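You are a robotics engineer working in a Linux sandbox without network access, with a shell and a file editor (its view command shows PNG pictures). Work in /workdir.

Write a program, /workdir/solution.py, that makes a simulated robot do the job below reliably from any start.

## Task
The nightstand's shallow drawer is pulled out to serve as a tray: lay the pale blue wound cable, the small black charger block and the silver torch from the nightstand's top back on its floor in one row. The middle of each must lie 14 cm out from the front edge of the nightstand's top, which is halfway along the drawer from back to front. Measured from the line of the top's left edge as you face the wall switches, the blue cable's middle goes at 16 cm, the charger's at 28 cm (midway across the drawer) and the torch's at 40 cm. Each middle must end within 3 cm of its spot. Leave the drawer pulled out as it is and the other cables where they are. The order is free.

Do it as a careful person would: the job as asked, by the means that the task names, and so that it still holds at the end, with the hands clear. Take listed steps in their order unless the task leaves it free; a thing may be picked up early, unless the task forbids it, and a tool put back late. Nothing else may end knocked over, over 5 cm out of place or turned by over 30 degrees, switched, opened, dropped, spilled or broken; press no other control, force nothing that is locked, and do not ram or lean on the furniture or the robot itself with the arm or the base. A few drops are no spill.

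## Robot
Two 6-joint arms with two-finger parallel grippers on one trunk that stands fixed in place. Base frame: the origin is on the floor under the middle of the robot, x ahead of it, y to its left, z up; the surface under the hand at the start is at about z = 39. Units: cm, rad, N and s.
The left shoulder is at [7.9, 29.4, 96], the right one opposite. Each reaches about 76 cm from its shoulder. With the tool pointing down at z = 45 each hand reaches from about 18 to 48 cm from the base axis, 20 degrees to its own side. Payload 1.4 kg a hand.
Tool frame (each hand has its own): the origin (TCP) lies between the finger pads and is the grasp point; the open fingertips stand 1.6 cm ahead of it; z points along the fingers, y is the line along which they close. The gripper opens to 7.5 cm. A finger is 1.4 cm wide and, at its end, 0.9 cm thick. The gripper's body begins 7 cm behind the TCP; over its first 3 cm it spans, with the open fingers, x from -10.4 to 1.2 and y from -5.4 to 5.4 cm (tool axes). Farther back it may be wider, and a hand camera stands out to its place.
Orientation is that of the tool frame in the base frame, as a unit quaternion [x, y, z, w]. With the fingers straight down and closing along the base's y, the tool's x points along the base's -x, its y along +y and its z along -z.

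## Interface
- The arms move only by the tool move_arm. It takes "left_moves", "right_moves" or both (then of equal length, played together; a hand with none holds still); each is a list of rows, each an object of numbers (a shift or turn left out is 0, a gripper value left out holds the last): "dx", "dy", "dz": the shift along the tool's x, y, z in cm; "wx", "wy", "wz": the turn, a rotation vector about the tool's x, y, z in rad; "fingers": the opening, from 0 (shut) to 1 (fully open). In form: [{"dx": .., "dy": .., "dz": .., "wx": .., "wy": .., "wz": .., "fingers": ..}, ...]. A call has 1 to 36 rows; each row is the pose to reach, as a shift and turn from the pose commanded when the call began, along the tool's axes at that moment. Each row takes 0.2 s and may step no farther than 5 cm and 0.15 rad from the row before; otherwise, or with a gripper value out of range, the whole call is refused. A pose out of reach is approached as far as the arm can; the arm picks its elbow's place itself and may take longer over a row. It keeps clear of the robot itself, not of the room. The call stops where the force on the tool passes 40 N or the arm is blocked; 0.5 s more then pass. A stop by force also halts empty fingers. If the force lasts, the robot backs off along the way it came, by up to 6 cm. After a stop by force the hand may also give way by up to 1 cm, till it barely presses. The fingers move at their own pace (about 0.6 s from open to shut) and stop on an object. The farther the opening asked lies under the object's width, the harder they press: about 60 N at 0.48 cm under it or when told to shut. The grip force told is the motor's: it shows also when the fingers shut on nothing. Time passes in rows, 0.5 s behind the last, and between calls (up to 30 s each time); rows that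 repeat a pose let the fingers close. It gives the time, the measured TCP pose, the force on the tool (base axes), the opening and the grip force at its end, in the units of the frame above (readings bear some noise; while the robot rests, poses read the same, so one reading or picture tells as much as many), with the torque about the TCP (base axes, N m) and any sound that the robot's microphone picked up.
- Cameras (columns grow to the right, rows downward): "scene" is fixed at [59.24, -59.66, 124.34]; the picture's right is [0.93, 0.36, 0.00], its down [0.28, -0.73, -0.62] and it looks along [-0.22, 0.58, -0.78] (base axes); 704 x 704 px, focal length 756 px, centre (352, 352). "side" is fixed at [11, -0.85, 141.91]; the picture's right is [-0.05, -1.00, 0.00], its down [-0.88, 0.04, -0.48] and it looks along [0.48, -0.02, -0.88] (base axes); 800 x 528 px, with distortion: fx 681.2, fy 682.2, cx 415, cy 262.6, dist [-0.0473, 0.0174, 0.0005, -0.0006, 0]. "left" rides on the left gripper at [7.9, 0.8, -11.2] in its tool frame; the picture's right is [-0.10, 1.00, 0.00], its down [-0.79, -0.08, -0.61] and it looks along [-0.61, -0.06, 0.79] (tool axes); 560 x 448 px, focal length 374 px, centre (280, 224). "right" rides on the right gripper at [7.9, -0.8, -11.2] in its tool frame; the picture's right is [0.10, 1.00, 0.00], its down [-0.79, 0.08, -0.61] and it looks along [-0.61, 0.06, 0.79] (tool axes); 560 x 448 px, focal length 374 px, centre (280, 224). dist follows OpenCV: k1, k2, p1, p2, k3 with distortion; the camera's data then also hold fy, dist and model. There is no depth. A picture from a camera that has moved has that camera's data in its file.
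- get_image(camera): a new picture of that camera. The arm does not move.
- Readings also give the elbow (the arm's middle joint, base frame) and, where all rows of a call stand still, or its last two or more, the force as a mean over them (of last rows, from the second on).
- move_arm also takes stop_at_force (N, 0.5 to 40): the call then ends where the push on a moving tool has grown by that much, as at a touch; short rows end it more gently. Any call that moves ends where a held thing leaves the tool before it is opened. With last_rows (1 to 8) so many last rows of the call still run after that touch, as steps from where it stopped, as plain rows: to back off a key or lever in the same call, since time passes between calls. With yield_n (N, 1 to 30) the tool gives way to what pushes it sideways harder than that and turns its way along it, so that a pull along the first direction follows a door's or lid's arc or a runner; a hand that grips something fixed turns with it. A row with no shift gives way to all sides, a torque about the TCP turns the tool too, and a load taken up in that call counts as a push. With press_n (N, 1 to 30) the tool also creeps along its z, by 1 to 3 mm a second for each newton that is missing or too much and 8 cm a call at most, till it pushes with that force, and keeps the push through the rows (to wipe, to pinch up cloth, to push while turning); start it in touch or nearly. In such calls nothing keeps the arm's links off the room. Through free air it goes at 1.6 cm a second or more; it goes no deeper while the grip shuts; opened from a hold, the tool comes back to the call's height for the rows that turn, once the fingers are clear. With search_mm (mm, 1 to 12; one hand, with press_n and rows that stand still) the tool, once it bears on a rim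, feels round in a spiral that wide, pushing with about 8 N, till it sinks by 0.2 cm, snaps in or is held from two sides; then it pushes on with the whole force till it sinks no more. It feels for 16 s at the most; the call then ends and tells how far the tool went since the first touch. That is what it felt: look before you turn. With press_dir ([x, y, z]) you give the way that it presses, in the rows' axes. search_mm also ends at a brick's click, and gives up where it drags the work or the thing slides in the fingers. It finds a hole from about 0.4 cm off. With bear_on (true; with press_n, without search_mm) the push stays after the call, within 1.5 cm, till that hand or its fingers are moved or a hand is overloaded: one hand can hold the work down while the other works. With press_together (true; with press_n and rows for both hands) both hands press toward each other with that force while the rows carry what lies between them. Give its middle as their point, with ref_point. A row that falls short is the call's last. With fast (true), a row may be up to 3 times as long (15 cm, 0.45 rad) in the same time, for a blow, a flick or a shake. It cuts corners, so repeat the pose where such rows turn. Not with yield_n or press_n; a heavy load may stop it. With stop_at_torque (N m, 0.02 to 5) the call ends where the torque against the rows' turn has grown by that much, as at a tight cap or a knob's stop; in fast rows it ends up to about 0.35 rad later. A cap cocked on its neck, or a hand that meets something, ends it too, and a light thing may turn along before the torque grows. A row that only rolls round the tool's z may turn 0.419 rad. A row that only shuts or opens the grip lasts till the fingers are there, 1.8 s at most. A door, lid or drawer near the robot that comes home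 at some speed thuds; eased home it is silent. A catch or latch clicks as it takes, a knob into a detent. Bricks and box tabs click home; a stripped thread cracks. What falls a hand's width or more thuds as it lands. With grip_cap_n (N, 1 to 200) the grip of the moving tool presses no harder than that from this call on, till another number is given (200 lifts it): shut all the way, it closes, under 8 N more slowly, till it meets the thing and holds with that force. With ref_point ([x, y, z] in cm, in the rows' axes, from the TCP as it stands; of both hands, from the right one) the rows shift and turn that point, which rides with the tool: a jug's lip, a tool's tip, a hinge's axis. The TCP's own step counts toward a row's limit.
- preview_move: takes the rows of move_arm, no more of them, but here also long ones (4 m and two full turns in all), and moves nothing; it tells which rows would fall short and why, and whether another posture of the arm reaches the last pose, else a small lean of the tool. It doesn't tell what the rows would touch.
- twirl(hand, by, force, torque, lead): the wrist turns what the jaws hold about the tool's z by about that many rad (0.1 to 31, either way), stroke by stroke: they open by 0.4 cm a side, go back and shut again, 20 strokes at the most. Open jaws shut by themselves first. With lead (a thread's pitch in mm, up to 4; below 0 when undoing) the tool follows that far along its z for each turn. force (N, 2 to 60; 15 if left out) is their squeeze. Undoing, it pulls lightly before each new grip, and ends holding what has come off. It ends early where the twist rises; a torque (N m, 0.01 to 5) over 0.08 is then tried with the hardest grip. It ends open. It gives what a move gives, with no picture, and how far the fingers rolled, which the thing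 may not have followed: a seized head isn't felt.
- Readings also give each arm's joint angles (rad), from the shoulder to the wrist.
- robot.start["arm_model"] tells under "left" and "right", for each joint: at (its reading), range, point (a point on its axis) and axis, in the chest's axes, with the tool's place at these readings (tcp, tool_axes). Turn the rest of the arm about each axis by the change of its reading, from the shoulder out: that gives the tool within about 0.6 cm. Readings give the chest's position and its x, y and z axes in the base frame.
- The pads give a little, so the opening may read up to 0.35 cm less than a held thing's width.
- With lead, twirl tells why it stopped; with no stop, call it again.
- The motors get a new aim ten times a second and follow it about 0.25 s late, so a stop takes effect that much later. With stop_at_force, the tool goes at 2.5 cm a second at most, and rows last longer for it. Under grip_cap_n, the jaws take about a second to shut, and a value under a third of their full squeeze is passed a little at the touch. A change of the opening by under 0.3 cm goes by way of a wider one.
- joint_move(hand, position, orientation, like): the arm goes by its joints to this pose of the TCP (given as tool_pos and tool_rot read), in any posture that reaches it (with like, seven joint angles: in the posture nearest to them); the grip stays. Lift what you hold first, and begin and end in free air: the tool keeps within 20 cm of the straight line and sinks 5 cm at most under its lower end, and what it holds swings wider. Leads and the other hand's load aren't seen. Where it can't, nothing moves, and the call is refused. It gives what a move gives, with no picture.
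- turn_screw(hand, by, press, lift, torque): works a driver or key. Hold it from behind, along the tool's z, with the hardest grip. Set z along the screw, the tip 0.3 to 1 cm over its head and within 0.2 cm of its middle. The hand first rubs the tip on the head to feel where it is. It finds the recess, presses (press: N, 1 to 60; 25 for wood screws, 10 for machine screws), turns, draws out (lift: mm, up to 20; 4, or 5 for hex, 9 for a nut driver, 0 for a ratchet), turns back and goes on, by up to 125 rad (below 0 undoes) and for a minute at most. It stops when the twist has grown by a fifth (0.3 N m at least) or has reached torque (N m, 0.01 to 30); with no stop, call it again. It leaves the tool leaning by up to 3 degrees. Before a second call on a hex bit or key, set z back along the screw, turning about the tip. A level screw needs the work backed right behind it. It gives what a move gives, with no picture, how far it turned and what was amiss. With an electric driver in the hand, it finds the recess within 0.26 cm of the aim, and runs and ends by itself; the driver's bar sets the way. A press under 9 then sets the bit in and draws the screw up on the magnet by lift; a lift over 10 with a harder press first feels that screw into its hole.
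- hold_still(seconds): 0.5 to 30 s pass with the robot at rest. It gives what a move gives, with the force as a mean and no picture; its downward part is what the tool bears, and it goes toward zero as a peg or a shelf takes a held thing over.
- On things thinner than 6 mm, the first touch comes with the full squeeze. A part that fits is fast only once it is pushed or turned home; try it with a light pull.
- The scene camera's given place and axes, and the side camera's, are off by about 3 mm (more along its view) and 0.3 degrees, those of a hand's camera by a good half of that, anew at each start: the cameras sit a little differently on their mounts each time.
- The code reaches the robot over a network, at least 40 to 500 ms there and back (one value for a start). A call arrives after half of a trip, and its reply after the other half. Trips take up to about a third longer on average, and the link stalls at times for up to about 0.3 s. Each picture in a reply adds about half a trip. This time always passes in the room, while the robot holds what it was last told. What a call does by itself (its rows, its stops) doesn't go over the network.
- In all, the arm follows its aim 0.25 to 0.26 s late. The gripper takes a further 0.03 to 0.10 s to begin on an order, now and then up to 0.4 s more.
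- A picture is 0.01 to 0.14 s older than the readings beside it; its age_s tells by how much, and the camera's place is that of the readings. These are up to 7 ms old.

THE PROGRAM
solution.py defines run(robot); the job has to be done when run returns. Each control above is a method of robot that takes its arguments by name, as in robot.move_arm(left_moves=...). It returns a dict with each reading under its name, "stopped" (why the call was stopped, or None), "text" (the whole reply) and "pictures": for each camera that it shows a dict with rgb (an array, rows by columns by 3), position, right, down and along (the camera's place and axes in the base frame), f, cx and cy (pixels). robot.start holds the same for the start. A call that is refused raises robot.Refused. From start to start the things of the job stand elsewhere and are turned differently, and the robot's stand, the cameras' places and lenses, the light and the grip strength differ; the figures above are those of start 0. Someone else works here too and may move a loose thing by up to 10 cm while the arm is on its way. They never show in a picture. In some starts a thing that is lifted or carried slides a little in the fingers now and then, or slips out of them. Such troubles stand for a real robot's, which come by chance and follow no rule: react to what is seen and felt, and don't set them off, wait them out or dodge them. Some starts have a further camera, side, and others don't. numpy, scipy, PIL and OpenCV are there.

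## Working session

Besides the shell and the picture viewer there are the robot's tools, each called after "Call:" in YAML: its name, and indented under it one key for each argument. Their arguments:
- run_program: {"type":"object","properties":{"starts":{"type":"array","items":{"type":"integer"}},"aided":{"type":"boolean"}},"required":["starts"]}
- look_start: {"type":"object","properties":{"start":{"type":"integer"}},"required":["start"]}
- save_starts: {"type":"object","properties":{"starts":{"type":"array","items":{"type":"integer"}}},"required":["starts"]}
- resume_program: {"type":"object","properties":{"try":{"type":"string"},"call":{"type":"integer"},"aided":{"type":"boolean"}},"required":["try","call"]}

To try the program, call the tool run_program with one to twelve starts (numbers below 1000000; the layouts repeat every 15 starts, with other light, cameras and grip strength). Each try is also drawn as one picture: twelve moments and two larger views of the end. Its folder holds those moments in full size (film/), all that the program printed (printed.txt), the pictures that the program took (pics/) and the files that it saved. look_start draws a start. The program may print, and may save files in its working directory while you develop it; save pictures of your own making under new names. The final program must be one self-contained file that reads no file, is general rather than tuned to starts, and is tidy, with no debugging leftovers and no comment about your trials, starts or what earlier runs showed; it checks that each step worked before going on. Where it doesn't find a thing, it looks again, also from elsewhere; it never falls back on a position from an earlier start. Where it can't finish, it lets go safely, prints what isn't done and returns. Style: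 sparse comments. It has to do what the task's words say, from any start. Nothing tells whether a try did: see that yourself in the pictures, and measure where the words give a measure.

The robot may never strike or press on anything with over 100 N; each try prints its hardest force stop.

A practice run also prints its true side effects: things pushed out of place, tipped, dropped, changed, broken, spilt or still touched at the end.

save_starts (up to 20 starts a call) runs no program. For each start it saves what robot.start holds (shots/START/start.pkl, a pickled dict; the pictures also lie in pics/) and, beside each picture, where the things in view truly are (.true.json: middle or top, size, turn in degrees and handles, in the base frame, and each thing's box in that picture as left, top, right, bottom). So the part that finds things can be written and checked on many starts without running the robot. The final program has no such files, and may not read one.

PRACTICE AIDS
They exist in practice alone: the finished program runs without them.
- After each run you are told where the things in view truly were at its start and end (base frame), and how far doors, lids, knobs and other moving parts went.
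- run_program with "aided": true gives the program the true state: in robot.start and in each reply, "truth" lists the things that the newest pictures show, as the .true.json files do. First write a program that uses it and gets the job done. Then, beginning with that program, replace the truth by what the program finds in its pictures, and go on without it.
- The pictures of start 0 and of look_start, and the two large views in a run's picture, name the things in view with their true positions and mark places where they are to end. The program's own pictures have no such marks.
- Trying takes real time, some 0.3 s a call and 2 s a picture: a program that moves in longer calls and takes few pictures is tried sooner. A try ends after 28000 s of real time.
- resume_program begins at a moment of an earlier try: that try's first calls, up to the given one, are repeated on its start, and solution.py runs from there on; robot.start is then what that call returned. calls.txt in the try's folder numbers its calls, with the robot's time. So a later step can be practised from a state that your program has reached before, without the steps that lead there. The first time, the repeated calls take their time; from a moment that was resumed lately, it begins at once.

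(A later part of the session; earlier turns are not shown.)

Call:
run_program:
  starts: [30,32,35,74,36,57]
  aided: true

```text
start 30: the program ran to its end; ended at 449 s after 246 calls; force stops 0; side effects: none; picture: runs/019_start30/film.png
truly, at the start (base frame, cm): charger middle [51.7, 2.0, 53.1], turned -90.0 degrees; nightstand drawer top [33.0, -5.0, 39.0], turned -90.0 degrees; torch middle [64.0, -24.7, 54.2], turned 0.0 degrees; wound cable middle [53.5, 9.7, 52.9], turned -86.0 degrees; small plug middle [56.8, -4.6, 52.3], turned 123.0 degrees; wound cable middle [55.4, -12.1, 53.4], turned -139.0 degrees; nightstand drawer middle [35.0, -5.0, 41.9], slid to 30.0 (shut 0.0, open 30.0); wound cable middle [41.8, -22.9, 40.1], turned -90.0 degrees
truly, at the end (base frame, cm): charger middle [32.8, -4.1, 40.1], turned -142.0 degrees; nightstand drawer top [33.1, -5.0, 39.0], turned -90.0 degrees; torch middle [33.9, -16.4, 41.2], turned 31.0 degrees; wound cable middle [32.9, 7.7, 39.9], turned 49.0 degrees; handset cord middle [7.2, -68.3, 55.9]; star key middle [27.3, -68.4, 58.5], slid to -0.0 (shut 0.0, open 0.2); zero key middle [27.3, -70.6, 58.5], slid to -0.0 (shut 0.0, open 0.2); hash key middle [27.3, -72.8, 58.5], slid to -0.0 (shut 0.0, open 0.2); handset middle [31.4, -62.7, 60.6], turned -90.0 degrees; seven key middle [29.7, -68.4, 58.5], slid to -0.0 (shut 0.0, open 0.2); eight key middle [29.7, -70.6, 58.5], slid to -0.0 (shut 0.0, open 0.2); nine key middle [29.7, -72.8, 58.5], slid to -0.0 (shut 0.0, open 0.2); four key middle [32.1, -68.4, 58.5], slid to -0.0 (shut 0.0, open 0.2); five key middle [32.1, -70.6, 58.5], slid to -0.0 (shut 0.0, open 0.2); telephone middle [31.5, -67.5, 57.1], turned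 -90.0 degrees; six key middle [32.1, -72.8, 58.5], slid to -0.0 (shut 0.0, open 0.2)
truly, parts that move: nightstand drawer slides from 0 (shut) to 300 (open) mm: 300 at the start, 299.2 to 300 on the way, 299.2 at the end; star key slides from 0 (shut) to 2 (open) mm: -0 at the start, -0 to -0 on the way, -0 at the end; zero key slides from 0 (shut) to 2 (open) mm: -0 at the start, -0 to -0 on the way, -0 at the end; hash key slides from 0 (shut) to 2 (open) mm: -0 at the start, -0 to -0 on the way, -0 at the end; seven key slides from 0 (shut) to 2 (open) mm: -0 at the start, -0 to -0 on the way, -0 at the end; eight key slides from 0 (shut) to 2 (open) mm: -0 at the start, -0 to -0 on the way, -0 at the end; nine key slides from 0 (shut) to 2 (open) mm: -0 at the start, -0 to -0 on the way, -0 at the end; four key slides from 0 (shut) to 2 (open) mm: -0 at the start, -0 to -0 on the way, -0 at the end
The torch does not lie as the survey showed.
The fingers got no firm hold of the cable.
Done: the torch lies 1.6 cm from its spot.
Done: the cable lies 0.9 cm from its spot.
Done: the charger lies 1.4 cm from its spot.

start 32: the program ran to its end; ended at 382 s after 239 calls; force stops 0; side effects: none; picture: runs/019_start32/film.png
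truly, at the start (base frame, cm): charger middle [51.7, 12.0, 53.1], turned -90.0 degrees; nightstand drawer top [33.0, 5.0, 39.0], turned -90.0 degrees; torch middle [65.5, -19.4, 54.2], turned 0.0 degrees; wound cable middle [52.8, 21.5, 52.9], turned -135.0 degrees; wound cable middle [55.4, -2.1, 53.4], turned -139.0 degrees; small plug middle [56.8, 5.4, 52.3], turned 123.0 degrees; wound cable middle [41.8, -12.9, 40.1], turned -90.0 degrees; nightstand drawer middle [35.0, 5.0, 41.9], slid to 30.0 (shut 0.0, open 30.0); wide plug middle [68.3, -8.2, 52.4], turned -171.0 degrees; handset middle [31.4, -52.7, 60.6], turned -90.0 degrees; telephone line middle [61.9, -42.9, 54.4]
truly, at the end (base frame, cm): charger middle [33.3, 5.5, 40.1], turned -119.0 degrees; nightstand drawer top [33.0, 5.0, 39.0], turned -90.0 degrees; torch middle [33.7, -6.4, 41.2], turned 38.0 degrees; wound cable middle [32.8, 18.3, 39.9], turned -148.0 degrees; handset cord middle [7.2, -58.3, 55.9]; zero key middle [27.3, -60.6, 58.5], slid to -0.0 (shut 0.0, open 0.2); hash key middle [27.3, -62.8, 58.5], slid to -0.0 (shut 0.0, open 0.2); handset middle [31.4, -52.7, 60.6], turned -90.0 degrees; telephone middle [31.5, -57.5, 57.1], turned -90.0 degrees
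truly, parts that move: nightstand drawer slides from 0 (shut) to 300 (open) mm: 300 at the start, 300 to 300 on the way, 300 at the end; night light switch turns from -4 (shut) to 4 (open) degrees: -4.5 at the start, -4.5 to -4.5 on the way, -4.5 at the end; window bed lamp switch turns from -4 (shut) to 4 (open) degrees: -4.5 at the start, -4.5 to -4.5 on the way, -4.5 at the end; wall bed lamp switch turns from -4 (shut) to 4 (open) degrees: -4.5 at the start, -4.5 to -4.5 on the way, -4.5 at the end; room light switch turns from -4 (shut) to 4 (open) degrees: 4.5 at the start, 4.5 to 4.5 on the way, 4.5 at the end; hall light switch turns from -4 (shut) to 4 (open) degrees: 4.5 at the start, 4.5 to 4.5 on the way, 4.5 at the end; zero key slides from 0 (shut) to 2 (open) mm: -0 at the start, -0 to -0 on the way, -0 at the end; hash key slides from 0 (shut) to 2 (open) mm: -0 at the start, -0 to -0 on the way, -0 at the end
Done: the torch lies 0.9 cm from its spot.
Done: the cable lies 0.9 cm from its spot.
Done: the charger lies 0.6 cm from its spot.

start 35: the program ran to its end; ended at 963 s after 461 calls; force stops 0; side effects: none; picture: runs/019_start35/film.png
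truly, at the start (base frame, cm): charger middle [51.7, 12.0, 53.1], turned -90.0 degrees; nightstand drawer top [33.0, 5.1, 39.0], turned -90.0 degrees; torch middle [65.4, -19.4, 54.2], turned 0.0 degrees; wound cable middle [53.7, 20.6, 52.9], turned -78.0 degrees; wound cable middle [55.4, -2.1, 53.4], turned -139.0 degrees; small plug middle [56.8, 5.4, 52.3], turned 123.0 degrees; wound cable middle [41.8, -12.9, 40.1], turned -90.0 degrees; nightstand drawer middle [35.0, 5.1, 41.9], slid to 30.0 (shut 0.0, open 30.0); wide plug middle [68.3, -8.2, 52.4], turned -171.0 degrees; nightstand drawer ring middle [15.8, 5.1, 43.5], turned to 0.0 degrees (shut 0.0, open 100.0)
truly, at the end (base frame, cm): charger middle [21.2, 2.7, 40.8], turned 115.0 degrees; nightstand drawer top [33.0, 5.1, 39.0], turned -90.0 degrees; torch middle [25.6, 1.4, 41.2], turned 91.0 degrees; wound cable middle [51.7, 17.3, 52.9], turned 11.0 degrees; handset cord middle [7.2, -58.3, 55.9]; hash key middle [27.3, -62.8, 58.5], slid to -0.0 (shut 0.0, open 0.2); zero key middle [27.3, -60.6, 58.5], slid to -0.0 (shut 0.0, open 0.2); star key middle [27.3, -58.4, 58.5], slid to -0.0 (shut 0.0, open 0.2); nine key middle [29.7, -62.8, 58.5], slid to -0.0 (shut 0.0, open 0.2); eight key middle [29.7, -60.6, 58.5], slid to -0.0 (shut 0.0, open 0.2); seven key middle [29.7, -58.4, 58.5], slid to -0.0 (shut 0.0, open 0.2); handset middle [31.4, -52.7, 60.6], turned -90.0 degrees; six key middle [32.1, -62.8, 58.5], slid to -0.0 (shut 0.0, open 0.2); five key middle [32.1, -60.6, 58.5], slid to -0.0 (shut 0.0, open 0.2); four key middle [32.1, -58.4, 58.5], slid to -0.0 (shut 0.0, open 0.2); telephone middle [31.5, -57.5, 57.1], turned -90.0 degrees
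truly, parts that move: nightstand drawer slides from 0 (shut) to 300 (open) mm: 300 at the start, 300 to 300 on the way, 300 at the end; nightstand drawer ring turns from 0 (shut) to 100 (open) degrees: 0 at the start, 0 to 0 on the way, 0 at the end; one key slides from 0 (shut) to 2 (open) mm: -0 at the start, -0 to -0 on the way, -0 at the end; four key slides from 0 (shut) to 2 (open) mm: -0 at the start, -0 to -0 on the way, -0 at the end; seven key slides from 0 (shut) to 2 (open) mm: -0 at the start, -0 to -0 on the way, -0 at the end; star key slides from 0 (shut) to 2 (open) mm: -0 at the start, -0 to -0 on the way, -0 at the end; two key slides from 0 (shut) to 2 (open) mm: -0 at the start, -0 to -0 on the way, -0 at the end; five key slides from 0 (shut) to 2 (open) mm: -0 at the start, -0 to -0 on the way, -0 at the end
The torch does not lie as the survey showed.
The hand met something above the torch.
The charger does not lie as the survey showed.
The charger does not lie as the survey showed.
The charger does not lie as the survey showed.
The cable does not lie as the survey showed.
The charger does not lie as the survey showed.
The charger does not lie as the survey showed.
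The charger does not lie as the survey showed.
The charger does not lie as the survey showed.
The fingers got no firm hold of the cable.
The left arm was stopped: stopped in row 2 (left hand): the held thing left the tool; the commanded pose is now the measured one
Not done: the torch still lies on the top.
Not done: the cable still lies on the top.
Not done: the charger still lies on the top.

start 74: the program ran to its end; ended at 700 s after 405 calls; force stops 0; side effects: none; picture: runs/019_start74/film.png
truly, at the start (base frame, cm): charger middle [61.7, 7.0, 53.1], turned -90.0 degrees; nightstand drawer top [43.0, 0.1, 39.0], turned -90.0 degrees; torch middle [67.7, -22.6, 54.2], turned 0.0 degrees; wound cable middle [60.5, 15.8, 52.9], turned -83.0 degrees; wound cable middle [65.4, -7.1, 53.4], turned -139.0 degrees; small plug middle [66.8, 0.4, 52.3], turned 123.0 degrees; wound cable middle [51.8, -17.9, 40.1], turned -90.0 degrees; nightstand drawer middle [45.0, 0.1, 41.9], slid to 30.0 (shut 0.0, open 30.0); handset middle [41.4, -57.7, 60.6], turned -90.0 degrees; wide plug middle [78.3, -13.2, 52.4], turned -171.0 degrees
truly, at the end (base frame, cm): charger middle [43.7, 0.9, 40.1], turned -152.0 degrees; nightstand drawer top [43.3, 0.1, 39.0], turned -90.0 degrees; torch middle [44.0, -10.8, 41.2], turned 33.0 degrees; wound cable middle [43.3, 12.3, 39.9], turned 49.0 degrees; handset cord middle [17.2, -63.3, 55.9]; star key middle [37.3, -63.4, 58.5], slid to -0.0 (shut 0.0, open 0.2); zero key middle [37.3, -65.6, 58.5], slid to -0.0 (shut 0.0, open 0.2); hash key middle [37.3, -67.8, 58.5], slid to -0.0 (shut 0.0, open 0.2)
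truly, parts that move: nightstand drawer slides from 0 (shut) to 300 (open) mm: 300 at the start, 297.2 to 300 on the way, 297.2 at the end; star key slides from 0 (shut) to 2 (open) mm: -0 at the start, -0 to -0 on the way, -0 at the end; seven key slides from 0 (shut) to 2 (open) mm: -0 at the start, -0 to -0 on the way, -0 at the end; four key slides from 0 (shut) to 2 (open) mm: -0 at the start, -0 to -0 on the way, -0 at the end; one key slides from 0 (shut) to 2 (open) mm: -0 at the start, -0 to -0 on the way, -0 at the end; zero key slides from 0 (shut) to 2 (open) mm: -0 at the start, -0 to -0 on the way, -0 at the end; hash key slides from 0 (shut) to 2 (open) mm: -0 at the start, -0 to -0 on the way, -0 at the end; eight key slides from 0 (shut) to 2 (open) mm: -0 at the start, -0 to -0 on the way, -0 at the end
The torch does not lie as the survey showed.
Done: the torch lies 1.6 cm from its spot.
Done: the cable lies 0.2 cm from its spot.
Done: the charger lies 1.0 cm from its spot.

start 36: the program ran to its end; ended at 446 s after 257 calls; force stops 0; side effects: none; picture: runs/019_start36/film.png
truly, at the start (base frame, cm): charger middle [56.7, 2.0, 53.1], turned -90.0 degrees; nightstand drawer top [38.0, -5.0, 39.0], turned -90.0 degrees; torch middle [67.4, -30.6, 54.2], turned 0.0 degrees; wound cable middle [58.7, 12.4, 52.9], turned 166.0 degrees; wound cable middle [60.4, -12.1, 53.4], turned -139.0 degrees; wound cable middle [46.8, -22.9, 40.1], turned -90.0 degrees; nightstand drawer middle [40.0, -5.0, 41.9], slid to 30.0 (shut 0.0, open 30.0); small plug middle [61.8, -4.7, 52.3], turned 123.0 degrees; handset middle [36.4, -62.7, 60.6], turned -90.0 degrees; wide plug middle [73.3, -18.2, 52.4], turned -171.0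 degrees
truly, at the end (base frame, cm): charger middle [38.1, -4.2, 40.1], turned -148.0 degrees; nightstand drawer top [38.1, -5.0, 39.0], turned -90.0 degrees; torch middle [36.5, -15.9, 41.2], turned 24.0 degrees; wound cable middle [37.5, 7.5, 39.9], turned -126.0 degrees; handset cord middle [12.2, -68.3, 55.9]; hash key middle [32.3, -72.8, 58.5], slid to -0.0 (shut 0.0, open 0.2); handset middle [36.4, -62.7, 60.6], turned -90.0 degrees
truly, parts that move: nightstand drawer slides from 0 (shut) to 300 (open) mm: 300 at the start, 299.2 to 300 on the way, 299.2 at the end; night light switch turns from -4 (shut) to 4 (open) degrees: -4.5 at the start, -4.5 to -4.5 on the way, -4.5 at the end; window bed lamp switch turns from -4 (shut) to 4 (open) degrees: -4.5 at the start, -4.5 to -4.5 on the way, -4.5 at the end; wall bed lamp switch turns from -4 (shut) to 4 (open) degrees: -4.5 at the start, -4.5 to -4.5 on the way, -4.5 at the end; do not disturb switch turns from -4 (shut) to 4 (open) degrees: -4.5 at the start, -4.5 to -4.5 on the way, -4.5 at the end; please clean switch turns from -4 (shut) to 4 (open) degrees: -4.5 at the start, -4.5 to -4.5 on the way, -4.5 at the end; hall light switch turns from -4 (shut) to 4 (open) degrees: 4.5 at the start, 4.5 to 4.5 on the way, 4.5 at the end; room light switch turns from -4 (shut) to 4 (open) degrees: 4.5 at the start, 4.5 to 4.5 on the way, 4.5 at the end
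The torch does not lie as the survey showed.
Done: the torch lies 2.0 cm from its spot.
Done: the cable lies 0.8 cm from its spot.
Done: the charger lies 1.1 cm from its spot.

start 57: the program ran to its end; ended at 712 s after 415 calls; force stops 0; side effects: none; picture: runs/019_start57/film.png
truly, at the start (base frame, cm): charger middle [56.7, 12.0, 53.1], turned -90.0 degrees; nightstand drawer top [38.0, 5.1, 39.0], turned -90.0 degrees; torch middle [67.6, -17.1, 54.2], turned 0.0 degrees; wound cable middle [58.6, 22.3, 52.9], turned 85.0 degrees; wound cable middle [60.4, -2.1, 53.4], turned -139.0 degrees; small plug middle [61.8, 5.4, 52.3], turned 123.0 degrees; wound cable middle [46.8, -12.9, 40.1], turned -90.0 degrees; nightstand drawer middle [40.0, 5.1, 41.9], slid to 30.0 (shut 0.0, open 30.0)
truly, at the end (base frame, cm): charger middle [37.9, 6.1, 40.1], turned -138.0 degrees; nightstand drawer top [38.0, 5.1, 39.0], turned -90.0 degrees; torch middle [38.6, -6.8, 41.1], turned 48.0 degrees; wound cable middle [38.2, 18.1, 39.9], turned 61.0 degrees; handset cord middle [12.2, -58.3, 55.9]; star key middle [32.3, -58.4, 58.5], slid to -0.0 (shut 0.0, open 0.2); eight key middle [34.7, -60.6, 58.5], slid to -0.0 (shut 0.0, open 0.2); seven key middle [34.7, -58.4, 58.5], slid to -0.0 (shut 0.0, open 0.2)
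truly, parts that move: nightstand drawer slides from 0 (shut) to 300 (open) mm: 300 at the start, 299.8 to 300 on the way, 299.8 at the end; four key slides from 0 (shut) to 2 (open) mm: -0 at the start, -0 to -0 on the way, -0 at the end; one key slides from 0 (shut) to 2 (open) mm: -0 at the start, -0 to -0 on the way, -0 at the end; seven key slides from 0 (shut) to 2 (open) mm: -0 at the start, -0 to -0 on the way, -0 at the end; star key slides from 0 (shut) to 2 (open) mm: -0 at the start, -0 to -0 on the way, -0 at the end; five key slides from 0 (shut) to 2 (open) mm: -0 at the start, -0 to -0 on the way, -0 at the end; two key slides from 0 (shut) to 2 (open) mm: -0 at the start, -0 to -0 on the way, -0 at the end; eight key slides from 0 (shut) to 2 (open) mm: -0 at the start, -0 to -0 on the way, -0 at the end
The fingers got no firm hold of the torch.
The right arm was stopped: stopped in row 2 (right hand): the held thing left the tool; the commanded pose is now the measured one
The fingers got no firm hold of the torch.
The left arm was stopped: stopped in row 5 (left hand): the held thing left the tool; the commanded pose is now the measured one
The fingers got no firm hold of the cable.
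The left arm was stopped: stopped in row 2 (left hand): the held thing left the tool; the commanded pose is now the measured one
The fingers got no firm hold of the cable.
Done: the torch lies 0.8 cm from its spot.
Done: the cable lies 1.3 cm from its spot.
Done: the charger lies 1.4 cm from its spot.
```

```bash
cd /workdir/dev; ls; wc -l p1_head.py p2_see.py p3_arm.py p4_job.py; cat tr.sh; ./tr.sh 019_start35 | head -100
```

```text
aided_tail.py
build.py
col.py
collect_tail.py
data.py
dev_tail.py
exp2_tail.py
exp_tail.py
hand.py
herr.py
hovdata.py
lib.py
mk.sh
mont.py
old
p1_head.py
p2_see.py
p3_arm.py
p4_job.py
show.py
show2.py
shp.py
stereo.py
sub.py
t_al.py
t_dim.py
t_find.py
t_hov.py
t_ov.py
t_sight.py
t_stand.py
t_stat.py
t_z.py
tdrop.py
tfar.py
tplan.py
tr.sh
wf.py
  337 p1_head.py
  250 p2_see.py
  148 p3_arm.py
  143 p4_job.py
  878 total
#!/bin/bash
sed 's/array//g; s/np.float64//g; s/ minf//g; s/  */ /g; s/\[ /[/g; s/ vs truth/ T/; s/[(),'"'"']//g; s/the commanded pose.*//; s/^\( gap [0-9.]*\).*/\1/; s/^\( touch [-0-9.]* \[[^ ]* [^ ]*\).*/\1]/' /workdir/runs/$1/trace.txt | awk '/^ (gap|touch|carry|#)/{printf "%s;", $0; next} {printf "\n%s", $0}' | cut -c1-420; echo

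#5 surveyT torch [64. -16.8]2 e3.0/2 cable [52.7 22.1]-70 e1.8/8 charg [49.9 14.2]6 e2.9/6
 plan torch r [62.4 -16.8 54.  1.6 36.  0. ] 6.6 [24.6 0.7 41.  91.6] 17
 plan cable l [53.  22.5 53.9 -70.5 8.  0. ] 7.4 [24.1 10.6 40.9 -70.5] 12
 plan charger l [49.  14.1 53.9 6.3 4.  0. ] 6.0 [21.  6.5 40.9 -163.7] 5 #6 sight [0.4 -2.7] 1 -0.9 T [-0.9 -0.1] 2; #7 sight [1.1 -0.3] 0 -1.2 T [0.2 -0.4] 2;
 >> The torch does not lie as the survey showed.
#12 surveyT torch [63.6 -16.7]2 e3.2/2 cable [52.6 22. ]-73 e1.8/5 charg [49.9 13.9]-6 e2.6/-6
 plan torch r [62.1 -16.8 54.  1.7 36.  0. ] 6.6 [24.6 0.7 41.  91.7] 17
 plan cable l [52.9 22.4 53.9 -72.8 8.  0. ] 7.4 [24.1 10.6 40.9 -72.8] 12
 plan charger l [49.  14.  53.9 4.4 4.  0. ] 6.5 [21.  6.5 40.9 -165.6] 5 #13 sight [0.6 -2.8] 1 -0.8 T [-1.1 -0.1] 2; #14 sight [1.6 -0.3] 0 -1.1 T [0.4 -0.4] 2; touch -1.07 [0.3 -0.]; gap 2.88; carry 2.88 z 54; carry 2.88 z 59; carry 2.87 z 61; carry 2.89 z 44; touch 0.42 [0.3 0.3]; gap 6.55;
#19 surveyT torch [27.3 2.9]89 m10.9 e1.4/0 cable [52.3 21.6]-74 e1.7/4 charg [49.8 13.9]87 e2.7/87
 plan torch r [27.2 0.4 41.3 89.4 0.  -7. ] 6.6 [24.9 -2.2 41.3 99.4] 20
 plan cable l [52.7 21.7 53.9 97.2 -4.  0. ] 7.0 [20.4 9.8 40.9 7.2] 21
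 plan charger l [49.7 13.1 53.9 -92.5 4.  0. ] 6.8 [20.9 6.4 40.9 7.5] 3 #20 sight [-0.6 -0.8] 4 -1.0 T [0.5 0.1] 4; #21 sight [-0.  -0.2] 0 -0.9 T [0.5 -0.2] 4; touch 2.98 [-0.5 -0.8];
 >> The hand met something above the torch.
#26 surveyT torch [27. 2.6]89 m10.6 e1.4/-0 cable [52.3 21.7]-74 e1.7/4 charg [49.7 14. ]88 e2.8/88
 plan torch l [27.  0.1 40.9 -91.5 4.  0. ] 6.6 [24.5 -0.2 40.9 -91.5] 19
 plan cable l [52.8 21.7 53.9 96.6 -4.  0. ] 7.0 [20.4 9.8 40.9 6.6] 21
 plan charger l [49.6 13.2 53.9 -91.7 4.  0. ] 6.8 [20.9 6.4 40.9 8.3] 2 #27 sight [0.2 2. ] -7 0.4 T [-0.8 1. ] -7; #28 sight [-1.5 0. ] 0 -0.2 T [-2.2 1. ] -7; touch 0.39 [-0.5 0.8]; gap 2.92; carry 2.92 z 44; touch 2.06 [-0.6 1.]; gap 6.62;
#33 surveyT torch None cable [52.4 21.6]-74 e1.6/4 charg [49.7 14. ]88 e2.8/88
 plan cable l [52.7 21.9 53.9 -73.7 8.  0. ] 6.6 [26.1 20.5 40.9 -83.7] 29
 plan charger l [49.7 13.2 53.9 -92.  4.  0. ] 6.8 [18.9 8.2 40.9 -2. ] 14 #34 sight [3.2 2.6] -8 0.1 T [1.3 0.6] 80;
 >> The charger does not lie as the survey showed.
#39 surveyT torch None cable [52.1 21.9]-72 e2.1/6 charg [49.9 13.8]5 e2.5/5
 plan cable l [52.4 22.2 53.9 -72.  8.  0. ] 6.6 [26.1 16.5 40.9 -82. ] 27
 plan charger l [49.  13.8 53.9 -5.4 8.  0. ] 5.7 [19.2 6.2 40.9 4.6] 16 #40 sight [2.7 -2.7] -12 0.1 T [0.8 -1.1] -8; #41 sight [0.2 0.1] 2 0.1 T [1. -1.] -6; touch 0.05 [0.2 -0.1]; gap 3.46; carry 3.46 z 57; carry 3.46 z 60; carry 3.46 z 61; carry 3.46 z 45; carry 3.46 z 45; carry 3.46 z 45; touch 3.83 [1.3 -0.4]; gap 5.69;
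#46 surveyT torch [56.7 2. ]-137 e31.1/132 cable [53.6 22.3]102 e1.7/180 charg [22.3 4.2]25 m3.0 e0.1/39
 plan torch None
 plan cable l [53.2 22.2 53.9 -78.4 8.  0. ] 7.4 [25.4 17.6 40.9 -88.4] 31
 plan charger r [21.5 3.8 40.9 24.6 8.  0. ] 6.0 [19.2 6.9 40.9 4.6] 17 #47 sight None T None;
 >> The charger does not lie as the survey showed.
#52 surveyT torch None cable [52.3 21.8]-71 e1.9/7 charg [35.5 31.5]-4 e32.2/151
 plan cable l [52.6 22.2 53.9 -70.5 8.  0. ] 6.6 [26.2 19.2 40.9 -90.5] 29
 plan charger l [34.6 31.6 53.9 -4.2 8.  0. ] 5.2 [26.4 15.1 40.9 -104.2] 21 #53 sight None T None;
 >> The charger does not lie as the survey showed.
#58 surveyT torch [56.6 1.7]-138 e31.0/131 cable [52.5 21.2]-78 e1.4/-0 charg None
 plan torch None
 plan cable l [52.8 21.5 53.9 -78.  8.  0. ] 6.6 [26.2 20.5 40.9 -88. ] 30 #59 sight [1.9 2. ] -8 0.7 T [1.1 1. ] -8;
 >> The cable does not lie as the survey showed.
#64 surveyT torch [56.8 2.2]-136 e31.2/133 cable [52.5 21.9]-72 e1.8/6 charg [56.2 -19.6]-27 e41.5/128
 plan torch None
 plan cable l [52.8 22.2 53.9 -71.8 8.  0. ] 7.4 [26.2 17.8 40.9 -91.8] 32
 plan charger r [55.2 -19.  54.  -37.1 24.  0. ] 6.5 [20.3 11.4 41.  132.9] 27 #65 sight None T None;
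 >> The charger does not lie as the survey showed.
#70 surveyT torch [56.8 2.1]-136 e31.2/133 cable [53.6 22.4]103 e1.8/-179 charg [35.4 31.5]-2 e32.1/153
 plan torch None
 plan cable l [53.2 22.3 53.9 -77.5 8.  0. ] 7.4 [25.4 18.3 40.9 -87.5] 31
 plan charger l [34.5 31.5 53.9 -2.2 4.  0. ] 5.2 [26.3 15.1 40.9 -102.2] 21 #71 sight None T None;
 >> The charger does not lie as the survey showed.
#76 surveyT torch [56.7 2.1]-136 e31.1/133 cable [52.3 21.9]-72 e1.9/6 charg [56.3 -19.5]-32 e41.6/123
 plan torch None
 plan cable l [52.6 22.3 53.9 -71.7 8.  0. ] 6.6 [26.2 18.5 40.9 -91.7] 29
 plan charger r [55.4 -19.  54.  -31.8 20.  0. ] 5.2 [20.  11.3 41.  118.2] 28 #77 sight None T None;
 >> The charger does not lie as the survey showed.
#82 surveyT torch [56.8 2.1]-137 e31.2/132 cable [53.7 22.3]100 e1.7/178 charg [38. -17.8]2 e26.5/157
 plan torch None
 plan cable l [53.3 22.2 53.9 -80.  8.  0. ] 7.4 [25.4 17.6 40.9 -90. ] 33
 plan charger r [36.9 -17.9 54.  12.3 20.  0. ] 6.5 [20.2 11.4 41.  132.3] 28 #83 sight None T None;
 >> The charger does not lie as the survey showed.
#88 surveyT torch [56.7 2.2]-135 e31.1/134 cable [52.4 21.9]-74 e1.8/4 charg [55.9 -19.8]-26 e41.3/129
 plan torch None
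 plan cable l [52.7 22.2 53.9 -74.3 8.  0. ] 6.6 [26.1 20.5 40.9 -84.3] 26
 plan charger r [54.9 -19.3 54.  -25.6 20.  0. ] 6.8 [20.2 11.5 41.  134.4] 27 #89 sight [2.9 1.8] -12 0.4 T [1.3 0.8] -8; #90 sight [-0.  0.3] 0 0.1 T [1.2 1.2] -8; touch 0.24 [0.2 0.1]; gap 1.58;
 >> The fingers got no firm hold of the cable.
 >> The left arm was stopped: stopped in row 2 left hand: the held thing left the tool;  touch 1.56 [-0. -0.]; gap 6.59;
#95 surveyT torch [56.7 2. ]-137 e31.1/132 cable [50.3 18.7]15 e1.9/4 charg [56.5 -19.7]-26 e41.8/129
 >> Not done: the torch still lies on the top.
 >> Not done: the cable still lies on the top.
 >> Not done: the charger still lies on the top.
```

```bash
cd /workdir/dev; cat p1_head.py
```

```text
"""Lays the blue cable, the charger and the torch in a row in the nightstand's open drawer."""
import itertools
from dataclasses import dataclass

import cv2
import numpy as np
from scipy import ndimage, optimize
from scipy.spatial.transform import Rotation

# Lengths are in cm, angles in degrees.
# Nightstand frame: origin under the middle of the top's front edge, x to the wall, y to the left.
TOP_Z, FLOOR_Z = 52.0, 39.0
TOP = (0.0, 43.0, -28.0, 28.0)
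FLOOR = (-28.2, 0.0, -23.55, 23.55)
PANEL = (-30.0, -28.2, -25.3, 25.3)
LEFT_SIDE = (-28.2, 0.0, 23.55, 25.0)
RIGHT_SIDE = (-28.2, 0.0, -25.0, -23.55)
PANEL_Z, SIDE_Z = 49.6, 48.2
SOLIDS = [(TOP, TOP_Z), (FLOOR, FLOOR_Z), (PANEL, PANEL_Z), (LEFT_SIDE, SIDE_Z), (RIGHT_SIDE, SIDE_Z),
          ((43.0, 99.0, -99.0, 99.0), 199.0),   # wall
          ((-99.0, 43.0, 31.0, 99.0), 59.0),    # left bed
          ((-99.0, 43.0, -99.0, -38.0), 58.0),  # right bed
          ((0.0, 43.0, 35.0, 99.0), 82.0), ((0.0, 43.0, -99.0, -42.0), 105.0)]  # pillows
CLUTTER_HEIGHT = 2.8

ROW_OUT = 14.0
FROM_LEFT = {"torch": 40.0, "cable": 16.0, "charger": 28.0}
GOOD_ENOUGH, SURELY_WITHIN = 1.7, 2.5  # of the 3 cm allowed, the rest is left for errors of sight
ROUNDS = 20
THINNEST_GRIP, THICKEST_GRIP = 1.9, 6.5

HANDS = ("left", "right")
ARM_AXIS = {"left": np.array([6.0, 30.0]), "right": np.array([6.0, -30.0])}
SHOULDER_OUT, SHOULDER_Z = 2.0, 96.0
SHOULDER_STOP = 1.99  # rad; the sagging arm meets its stop before the reading does
UPPER_ARM, FOREARM, WRIST_LINK = 26.4, 25.23, 7.4
WRIST_IN_TOOL = np.array([-4.4, 0.0, -16.63])
FULL_GAP = 7.5
FINGERS_DOWN = Rotation.from_quat([0, 1, 0, 0])
MAX_TILT = 52
CARRY_Z, TRAVEL_Z, STATION_Z = 60.0, 63.0, 86.0
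HOVER, CLOSE = 6.0, 2.6
TOUCH_LAG = 1.1  # the joints' friction alone holds the hand less far above its aim


def wrap(angle):
    return (angle + 180.0) % 360.0 - 180.0


def turned(xy, angle):
    c, s = np.cos(np.radians(angle)), np.sin(np.radians(angle))
    xy = np.asarray(xy, float)
    return np.stack([c * xy[..., 0] - s * xy[..., 1], s * xy[..., 0] + c * xy[..., 1]], -1)


@dataclass
class Frame:
    """A level frame: where the nightstand stands, or where a thing's middle lies on the surface z."""
    xy: np.ndarray
    yaw: float
    z: float = 0.0

    def to_base(self, points):
        points = np.array(points, float)
        points[..., :2] = turned(points[..., :2], self.yaw) + self.xy
        points[..., 2:] += self.z
        return points

    def from_base(self, points):
        points = np.array(points, float)
        points[..., :2] = turned(points[..., :2] - self.xy, -self.yaw)
        points[..., 2:] -= self.z
        return points


def block(x0, x1, y0, y1, z0, z1):
    return np.array(list(itertools.product((x0, x1), (y0, y1), (z0, z1))), float)


def drum(*sections):
    """A round body along x, from (x, radius) sections that each rest on the surface."""
    a = np.radians(np.arange(0, 360, 30))
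    return np.vstack([np.c_[np.full(len(a), x), r * np.cos(a), r + r * np.sin(a)] for x, r in sections])


def lump(x, y, rx, ry, z0, z1):
    a = np.radians(np.arange(0, 360, 36))
    rings = ((0.7, z0), (1.0, (z0 + z1) / 2), (0.7, z1))
    return np.vstack([np.c_[x + k * rx * np.cos(a), y + k * ry * np.sin(a), np.full(len(a), z)] for k, z in rings])


def chamfered(x0, x1, y0, y1, z0, z1, cut):
    return np.vstack([block(x0 + a, x1 - a, y0 + b, y1 - b, z0 + c, z1 - c) for a, b, c in cut * (1 - np.eye(3))])


# Convex parts of each thing, about its middle, with x along its length.
SHAPES = {
    "torch": [drum((-8.35, 1.6), (2.3, 1.75)), drum((2.3, 1.75), (4.3, 2.15), (8.35, 2.2))],
    "cable": [lump(-1.9, 0.9, 1.7, 1.75, 0.0, 2.1), lump(2.1, 1.0, 1.75, 1.65, 0.0, 2.1),
              lump(0.0, 0.9, 1.2, 1.2, 0.0, 2.2), block(-3.6, -2.4, -2.15, 0.15, 1.2, 1.9),
              np.vstack([block(0.1, 0.6, -1.35, -0.25, 0.1, 0.8), block(2.9, 3.4, -2.35, -1.15, 0.1, 0.7)])],
    "charger": [chamfered(-2.9, 1.3, -1.8, 1.8, 0.0, 2.3, 0.25)],
}
# Ways to hold each thing: the point gripped, the hand's turn from the thing's x, the width there, a cost.
GRIPS = {
    "torch": [((x, 0.0), turn, 3.4 + abs(turn) / 25, cost + (turn / 7) ** 2) for turn in (-15, 0, 15)
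              for x, cost in ((-1.5, 1), (-2.5, 0), (-3.5, 1.2), (-4.5, 3), (-6, 4), (-7, 6), (-7.6, 12),
                              (-8.2, 20), (-8.8, 30))],
    "cable": [((-0.1 - turn / 38, 0.4), turn, 4.2 + abs(turn) / 24, (turn / 18) ** 2) for turn in range(-45, 46, 9)]
    + [((x, 0.2), 0, 5.0, 12.0) for x in (-1.8, 1.8)],
    "charger": [((-0.8, 0.0), turn, 3.6 + abs(turn) / 22, (turn / 10) ** 2) for turn in range(-30, 31, 10)]
    + [((-2.2, 0.0), 0, 3.6, 9.0), ((0.0, 0.0), 90, 5.8, 10.0)],
}
LEANS = {"torch": range(-21, 22, 7), "cable": range(-8, 9, 4), "charger": range(-8, 9, 4)}
LONGEST_LEVER = 5.0  # gripped farther from its middle, a thing is drawn nearer instead of lifted


# A tool pose is (x, y, z, heading, tilt, lean): fingers down, then leaned about the heading,
# tilted toward it, and closing across it.
def rotation(pose):
    angles = np.asarray(pose, float)[..., 3:] * (1, -1, 1)
    return Rotation.from_euler("ZYX", angles, degrees=True) * FINGERS_DOWN


def raised(pose, height):
    return pose + np.array([0, 0, height, 0, 0, 0])


def reach_margin(hand, poses):
    """How far inside the arm's limits the poses lie, in cm or a like measure of angle."""
    axes = rotation(poses).as_matrix()
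    wrist = poses[:, :3] + axes @ WRIST_IN_TOOL
    out = wrist[:, :2] - ARM_AXIS[hand]
    radius = np.linalg.norm(out, axis=1)
    out = np.c_[out / radius[:, None], np.zeros(len(poses))]
    across = np.cross([0, 0, 1], out)
    pitch = np.arctan2(axes[:, 2, 2], (axes[:, :, 2] * out).sum(1))
    link = out * np.cos(pitch)[:, None] + np.outer(np.sin(pitch), [0, 0, 1])
    roll = np.arccos(np.clip((np.cross(across, link) * axes[:, :, 0]).sum(1), -1, 1))
    r = radius - SHOULDER_OUT - WRIST_LINK * np.cos(pitch)
    z = wrist[:, 2] - SHOULDER_Z - WRIST_LINK * np.sin(pitch)
    span, slope = np.hypot(r, z), np.arctan2(z, r)
    upper = slope + np.arccos(np.clip((UPPER_ARM**2 + span**2 - FOREARM**2) / (2 * UPPER_ARM * span), -1, 1))
    fore = slope - np.arccos(np.clip((FOREARM**2 + span**2 - UPPER_ARM**2) / (2 * FOREARM * span), -1, 1))
    bend = fore - pitch
    return np.min([51.3 - span, 15 * (upper + 0.46), 10 * (2.05 - roll),
                   10 * (1.77 - bend), 10 * (bend + 1.29)], axis=0)


def reachable(hand, pose):
    """The pose, tilted or drawn in as little as brings it within reach."""
    inward = ARM_AXIS[hand] - pose[:2]
    inward /= np.linalg.norm(inward)
    changes = sorted(itertools.product(np.arange(0, 5, 0.25), range(-8, 9, 2)), key=lambda c: 8 * c[0] + abs(c[1]))
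    poses = pose + np.array([(*inward * draw, 0, 0, tilt, 0) for draw, tilt in changes])
    return poses[np.argmax((reach_margin(hand, poses) > 0) & (poses[:, 4] <= MAX_TILT))]


def twist(hand, poses):
    out = poses[..., :2] - ARM_AXIS[hand]
    return wrap(poses[..., 3] - np.degrees(np.arctan2(out[..., 1], out[..., 0])))


def tip_depth(poses, gap):
    """How far the lowest corner of the fingertips lies under the TCP."""
    up = np.abs(rotation(poses).as_matrix()[..., 2, :])
    return 0.7 * up[..., 0] + (gap / 2 + 0.9) * up[..., 1] + 1.6 * up[..., 2]


def strain(hand, poses, margin):
    return 3 * np.maximum(1.6 - margin, 0) + (twist(hand, poses) / 90) ** 2


def hand_balls(gap):
    """Balls (x, y, z, radius) in the tool frame that cover the fingers, the body and the camera."""
    finger = [(0.3, 0.45, 0.8, 0.5), (-0.6, 0.45, 0.6, 0.5), (0.2, 0.5, -1.0, 0.6), (-2.3, 0.5, -1.0, 0.6),
              (0.2, 0.7, -3.5, 0.8), (-4.6, 0.7, -3.2, 0.8), (-7.2, 0.8, -4.8, 0.8), (-9.7, 0.8, -5.6, 0.8)]
    balls = [(x, side * (gap / 2 + y), z, r) for x, y, z, r in finger for side in (1, -1)]
    balls += [(x, y, z, 1.0) for x in (0.3, -4.6, -9.5) for y in (-4.5, 0, 4.5) for z in (-7.8, -10)]
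    balls += [(8.3, -0.8, -12, 1.7), (8.3, 0.8, -12, 1.7), (4.5, 0, -12.2, 1.2), (-4.4, 0, -16.6, 4.0)]
    return np.array(balls)


CELL = 0.25
MAP_X, MAP_Y = np.arange(-32, 45, CELL), np.arange(-30, 30, CELL)
MAP = np.stack(np.meshgrid(MAP_X, MAP_Y, indexing="ij"), -1)
ON_TOP = MAP[..., 0] > 0


def within(xy, rectangle, margin=0.0):
    x0, x1, y0, y1 = rectangle
    x, y = xy[..., 0], xy[..., 1]
    return (x > x0 + margin) & (x < x1 - margin) & (y > y0 + margin) & (y < y1 - margin)


def cells(xy):
    return (np.clip(np.rint((xy[..., 0] - MAP_X[0]) / CELL).astype(int), 0, len(MAP_X) - 1),
            np.clip(np.rint((xy[..., 1] - MAP_Y[0]) / CELL).astype(int), 0, len(MAP_Y) - 1))


def spot(stand, name):
    return stand.to_base([-ROW_OUT, TOP[3] - FROM_LEFT[name]])


class Room:
    """Distances to the furniture and to the loose things that lie on it."""

    def __init__(self, stand, clutter):
        self.stand = stand
        self.to_clutter = ndimage.distance_transform_edt(~clutter) * CELL

    def distance(self, points):
        p = self.stand.from_base(points)
        x, y, z = p[..., 0], p[..., 1], p[..., 2]
        above = z - np.where(x > 0, TOP_Z, FLOOR_Z) - CLUTTER_HEIGHT
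        nearest = np.hypot(self.to_clutter[cells(p)], np.maximum(above, 0))
        for (x0, x1, y0, y1), height in SOLIDS:
            gaps = np.stack([np.maximum(x0 - x, x - x1), np.maximum(y0 - y, y - y1), z - height])
            nearest = np.minimum(nearest, np.linalg.norm(np.maximum(gaps, 0), axis=0) + np.minimum(gaps.max(0), 0))
        return nearest

    def crowding(self, poses, gap):
        """How much of the clearance that the hand's pose errors call for is missing."""
        balls = hand_balls(gap)
        centres = np.einsum("nij,kj->nki", rotation(poses).as_matrix(), balls[:, :3]) + poses[:, None, :3]
        centres[..., 2] += balls[:, 2] > 0  # the fingertips are meant to come down to the surface
        wanted = 0.6 + 0.11 * np.hypot(balls[:, 0], balls[:, 2])
        return np.maximum(wanted + balls[:, 3] - self.distance(centres), 0).max(1)

    def squeeze(self, outlines, ground):
        """How far outlines come within a finger's width of other things and the rim of their ground."""
        p = self.stand.from_base(outlines)
        x, y = p[..., 0], p[..., 1]
        free = np.min([self.to_clutter[cells(p)], x - ground[0], ground[1] - x, y - ground[2], ground[3] - y], axis=0)
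        return np.maximum(2.0 - free.min(1), 0)


@dataclass
class Grasp:
    hand: str
    pose: np.ndarray
    gap: float
    held: Frame  # how the thing lies once the fingers have squared it
    cost: float


def grasps(room, name, place, failed):
    """Reachable ways to take the thing, best first; poses like those that failed come later."""
    found = []
    waist = np.vstack(SHAPES[name])[:, 2].mean()
    slants = np.array(list(itertools.product(range(-16, MAX_TILT + 1, 4), LEANS[name])), float)
    for (point, turn, width, cost), flip, hand in itertools.product(GRIPS[name], (0, 180), HANDS):
        heading, squared = wrap(place.yaw + turn + flip), place.yaw + (turn if turn < 90 else 0)
        held = Frame(place.to_base(point) - turned(point, squared), squared, place.z)
        for gap in sorted({min(width + spare, FULL_GAP) for spare in (1.6, 2.4, 3.2)}):
            poses = np.c_[np.tile([*place.to_base(point), 0, heading], (len(slants), 1)), slants]
            heights = 0.25 + tip_depth(poses, gap)
            poses[:, 2] = place.z + heights
            poses[:, :2] -= np.outer((heights - waist) * np.tan(np.radians(poses[:, 4])), turned((1, 0), heading))
            margin = np.minimum(reach_margin(hand, poses), reach_margin(hand, raised(poses, HOVER)))
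            poses, margin = poses[margin > 0], margin[margin > 0]
            if not len(poses):
                continue
            crowding = room.crowding(poses, gap)
            costs = (cost + (poses[:, 4] / 20) ** 2 + 10 * (poses[:, 5] / max(LEANS[name])) ** 2
                     + strain(hand, poses, margin) + 8 * crowding + 1.5 * (width + 3.2 - gap) ** 2)
            for pose in failed:
                costs += 6 * np.exp(-((wrap(poses - pose) / (2, 2, 2, 20, 8, 10)) ** 2).sum(1))
            found += [Grasp(hand, poses[i], gap, held, costs[i]) for i in np.argsort(costs)[:2] if crowding[i] < 1.3]
    return sorted(found, key=lambda grasp: grasp.cost)


def best_release(room, name, grasp, level, middles, turns, costs):
    """Of these ways to lay the held thing on that level, the one that costs least with its risks."""
    held = grasp.held
    poses = np.tile(raised(grasp.pose, level - held.z), (len(middles), 1))
    poses[:, :2] = middles + turned(grasp.pose[:2] - held.xy, turns)
    poses[:, 3] = wrap(poses[:, 3] + turns)
    margin = np.minimum(*(reach_margin(grasp.hand, raised(poses, h)) for h in (0, CARRY_Z - level - 1)))
    keep = margin > 0.3
    if not keep.any():
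        return np.inf, None
    poses, middles, turns, margin = poses[keep], middles[keep], turns[keep], margin[keep]
    hull = cv2.convexHull(np.vstack(SHAPES[name])[:, :2].astype(np.float32))[:, 0]
    outline = np.vstack([hull + share * (np.roll(hull, 1, axis=0) - hull) for share in (0, 0.25, 0.5, 0.75)])
    squeeze = room.squeeze(middles[:, None] + turned(outline[None], (held.yaw + turns)[:, None]),
                           TOP if level == TOP_Z else FLOOR)
    crowding = room.crowding(poses, grasp.gap)
    costs = costs[keep] + 12 * crowding + 4 * squeeze + strain(grasp.hand, poses, margin) + np.abs(turns) / 90
    costs[(crowding > 1.3) | (squeeze > 1.7)] = np.inf
    return costs.min(), poses[costs.argmin()]


def into_drawer(room, name, grasp):
    """Lays the thing on its spot or else, to be taken up anew, as near as the hand has room."""
    steps = (0, 0.7, -0.7, 2, -2, 4, -4, 6, -6)
    options = np.array(list(itertools.product(steps, (*steps, 8, -8), range(-180, 180, 10))), float)
    off, turns = np.linalg.norm(options[:, :2], axis=1), options[:, 2]
    askew = np.sin(np.radians(grasp.held.yaw + turns - room.stand.yaw)) ** 2 * (name == "torch")
    detour = (5 if grasp.held.z == TOP_Z else 12) + 0.3 * off + 0.8 * np.maximum(options[:, 0], 0) + askew
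    costs = np.where(off < 1.2, 2 * off + 14 * askew, detour)
    return best_release(room, name, grasp, FLOOR_Z, spot(room.stand, name) + options[:, :2], turns, costs)


def drawn_nearer(room, name, grasp):
    """Draws the thing over the top toward its front edge."""
    options = np.array(list(itertools.product((4, 6, 8), range(-30, 31, 10))), float)
    middles = grasp.held.xy - turned(options[:, :1] * (1, 0), room.stand.yaw + options[:, 1])
    costs = 20 - options[:, 0] + (options[:, 1] / 20) ** 2
    return best_release(room, name, grasp, TOP_Z, middles, np.zeros(len(options)), costs)


@dataclass
class Move:
    name: str
    grasp: Grasp
    release: np.ndarray
    cost: float

    @property
    def final_yaw(self):
        return self.grasp.held.yaw + self.release[3] - self.grasp.pose[3]


def plan(room, name, place, failed):
    """The best move of the thing toward its spot, or None."""
    best, least = None, np.inf
    for grasp in grasps(room, name, place, failed)[:30]:
        liftable = np.linalg.norm(grasp.pose[:2] - grasp.held.xy) < LONGEST_LEVER
        if grasp.cost < least and (liftable or place.z == TOP_Z):
            cost, release = (into_drawer if liftable else drawn_nearer)(room, name, grasp)
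            if grasp.cost + cost < least:
                least = grasp.cost + cost
                best = Move(name, grasp, release, least)
    return best
```

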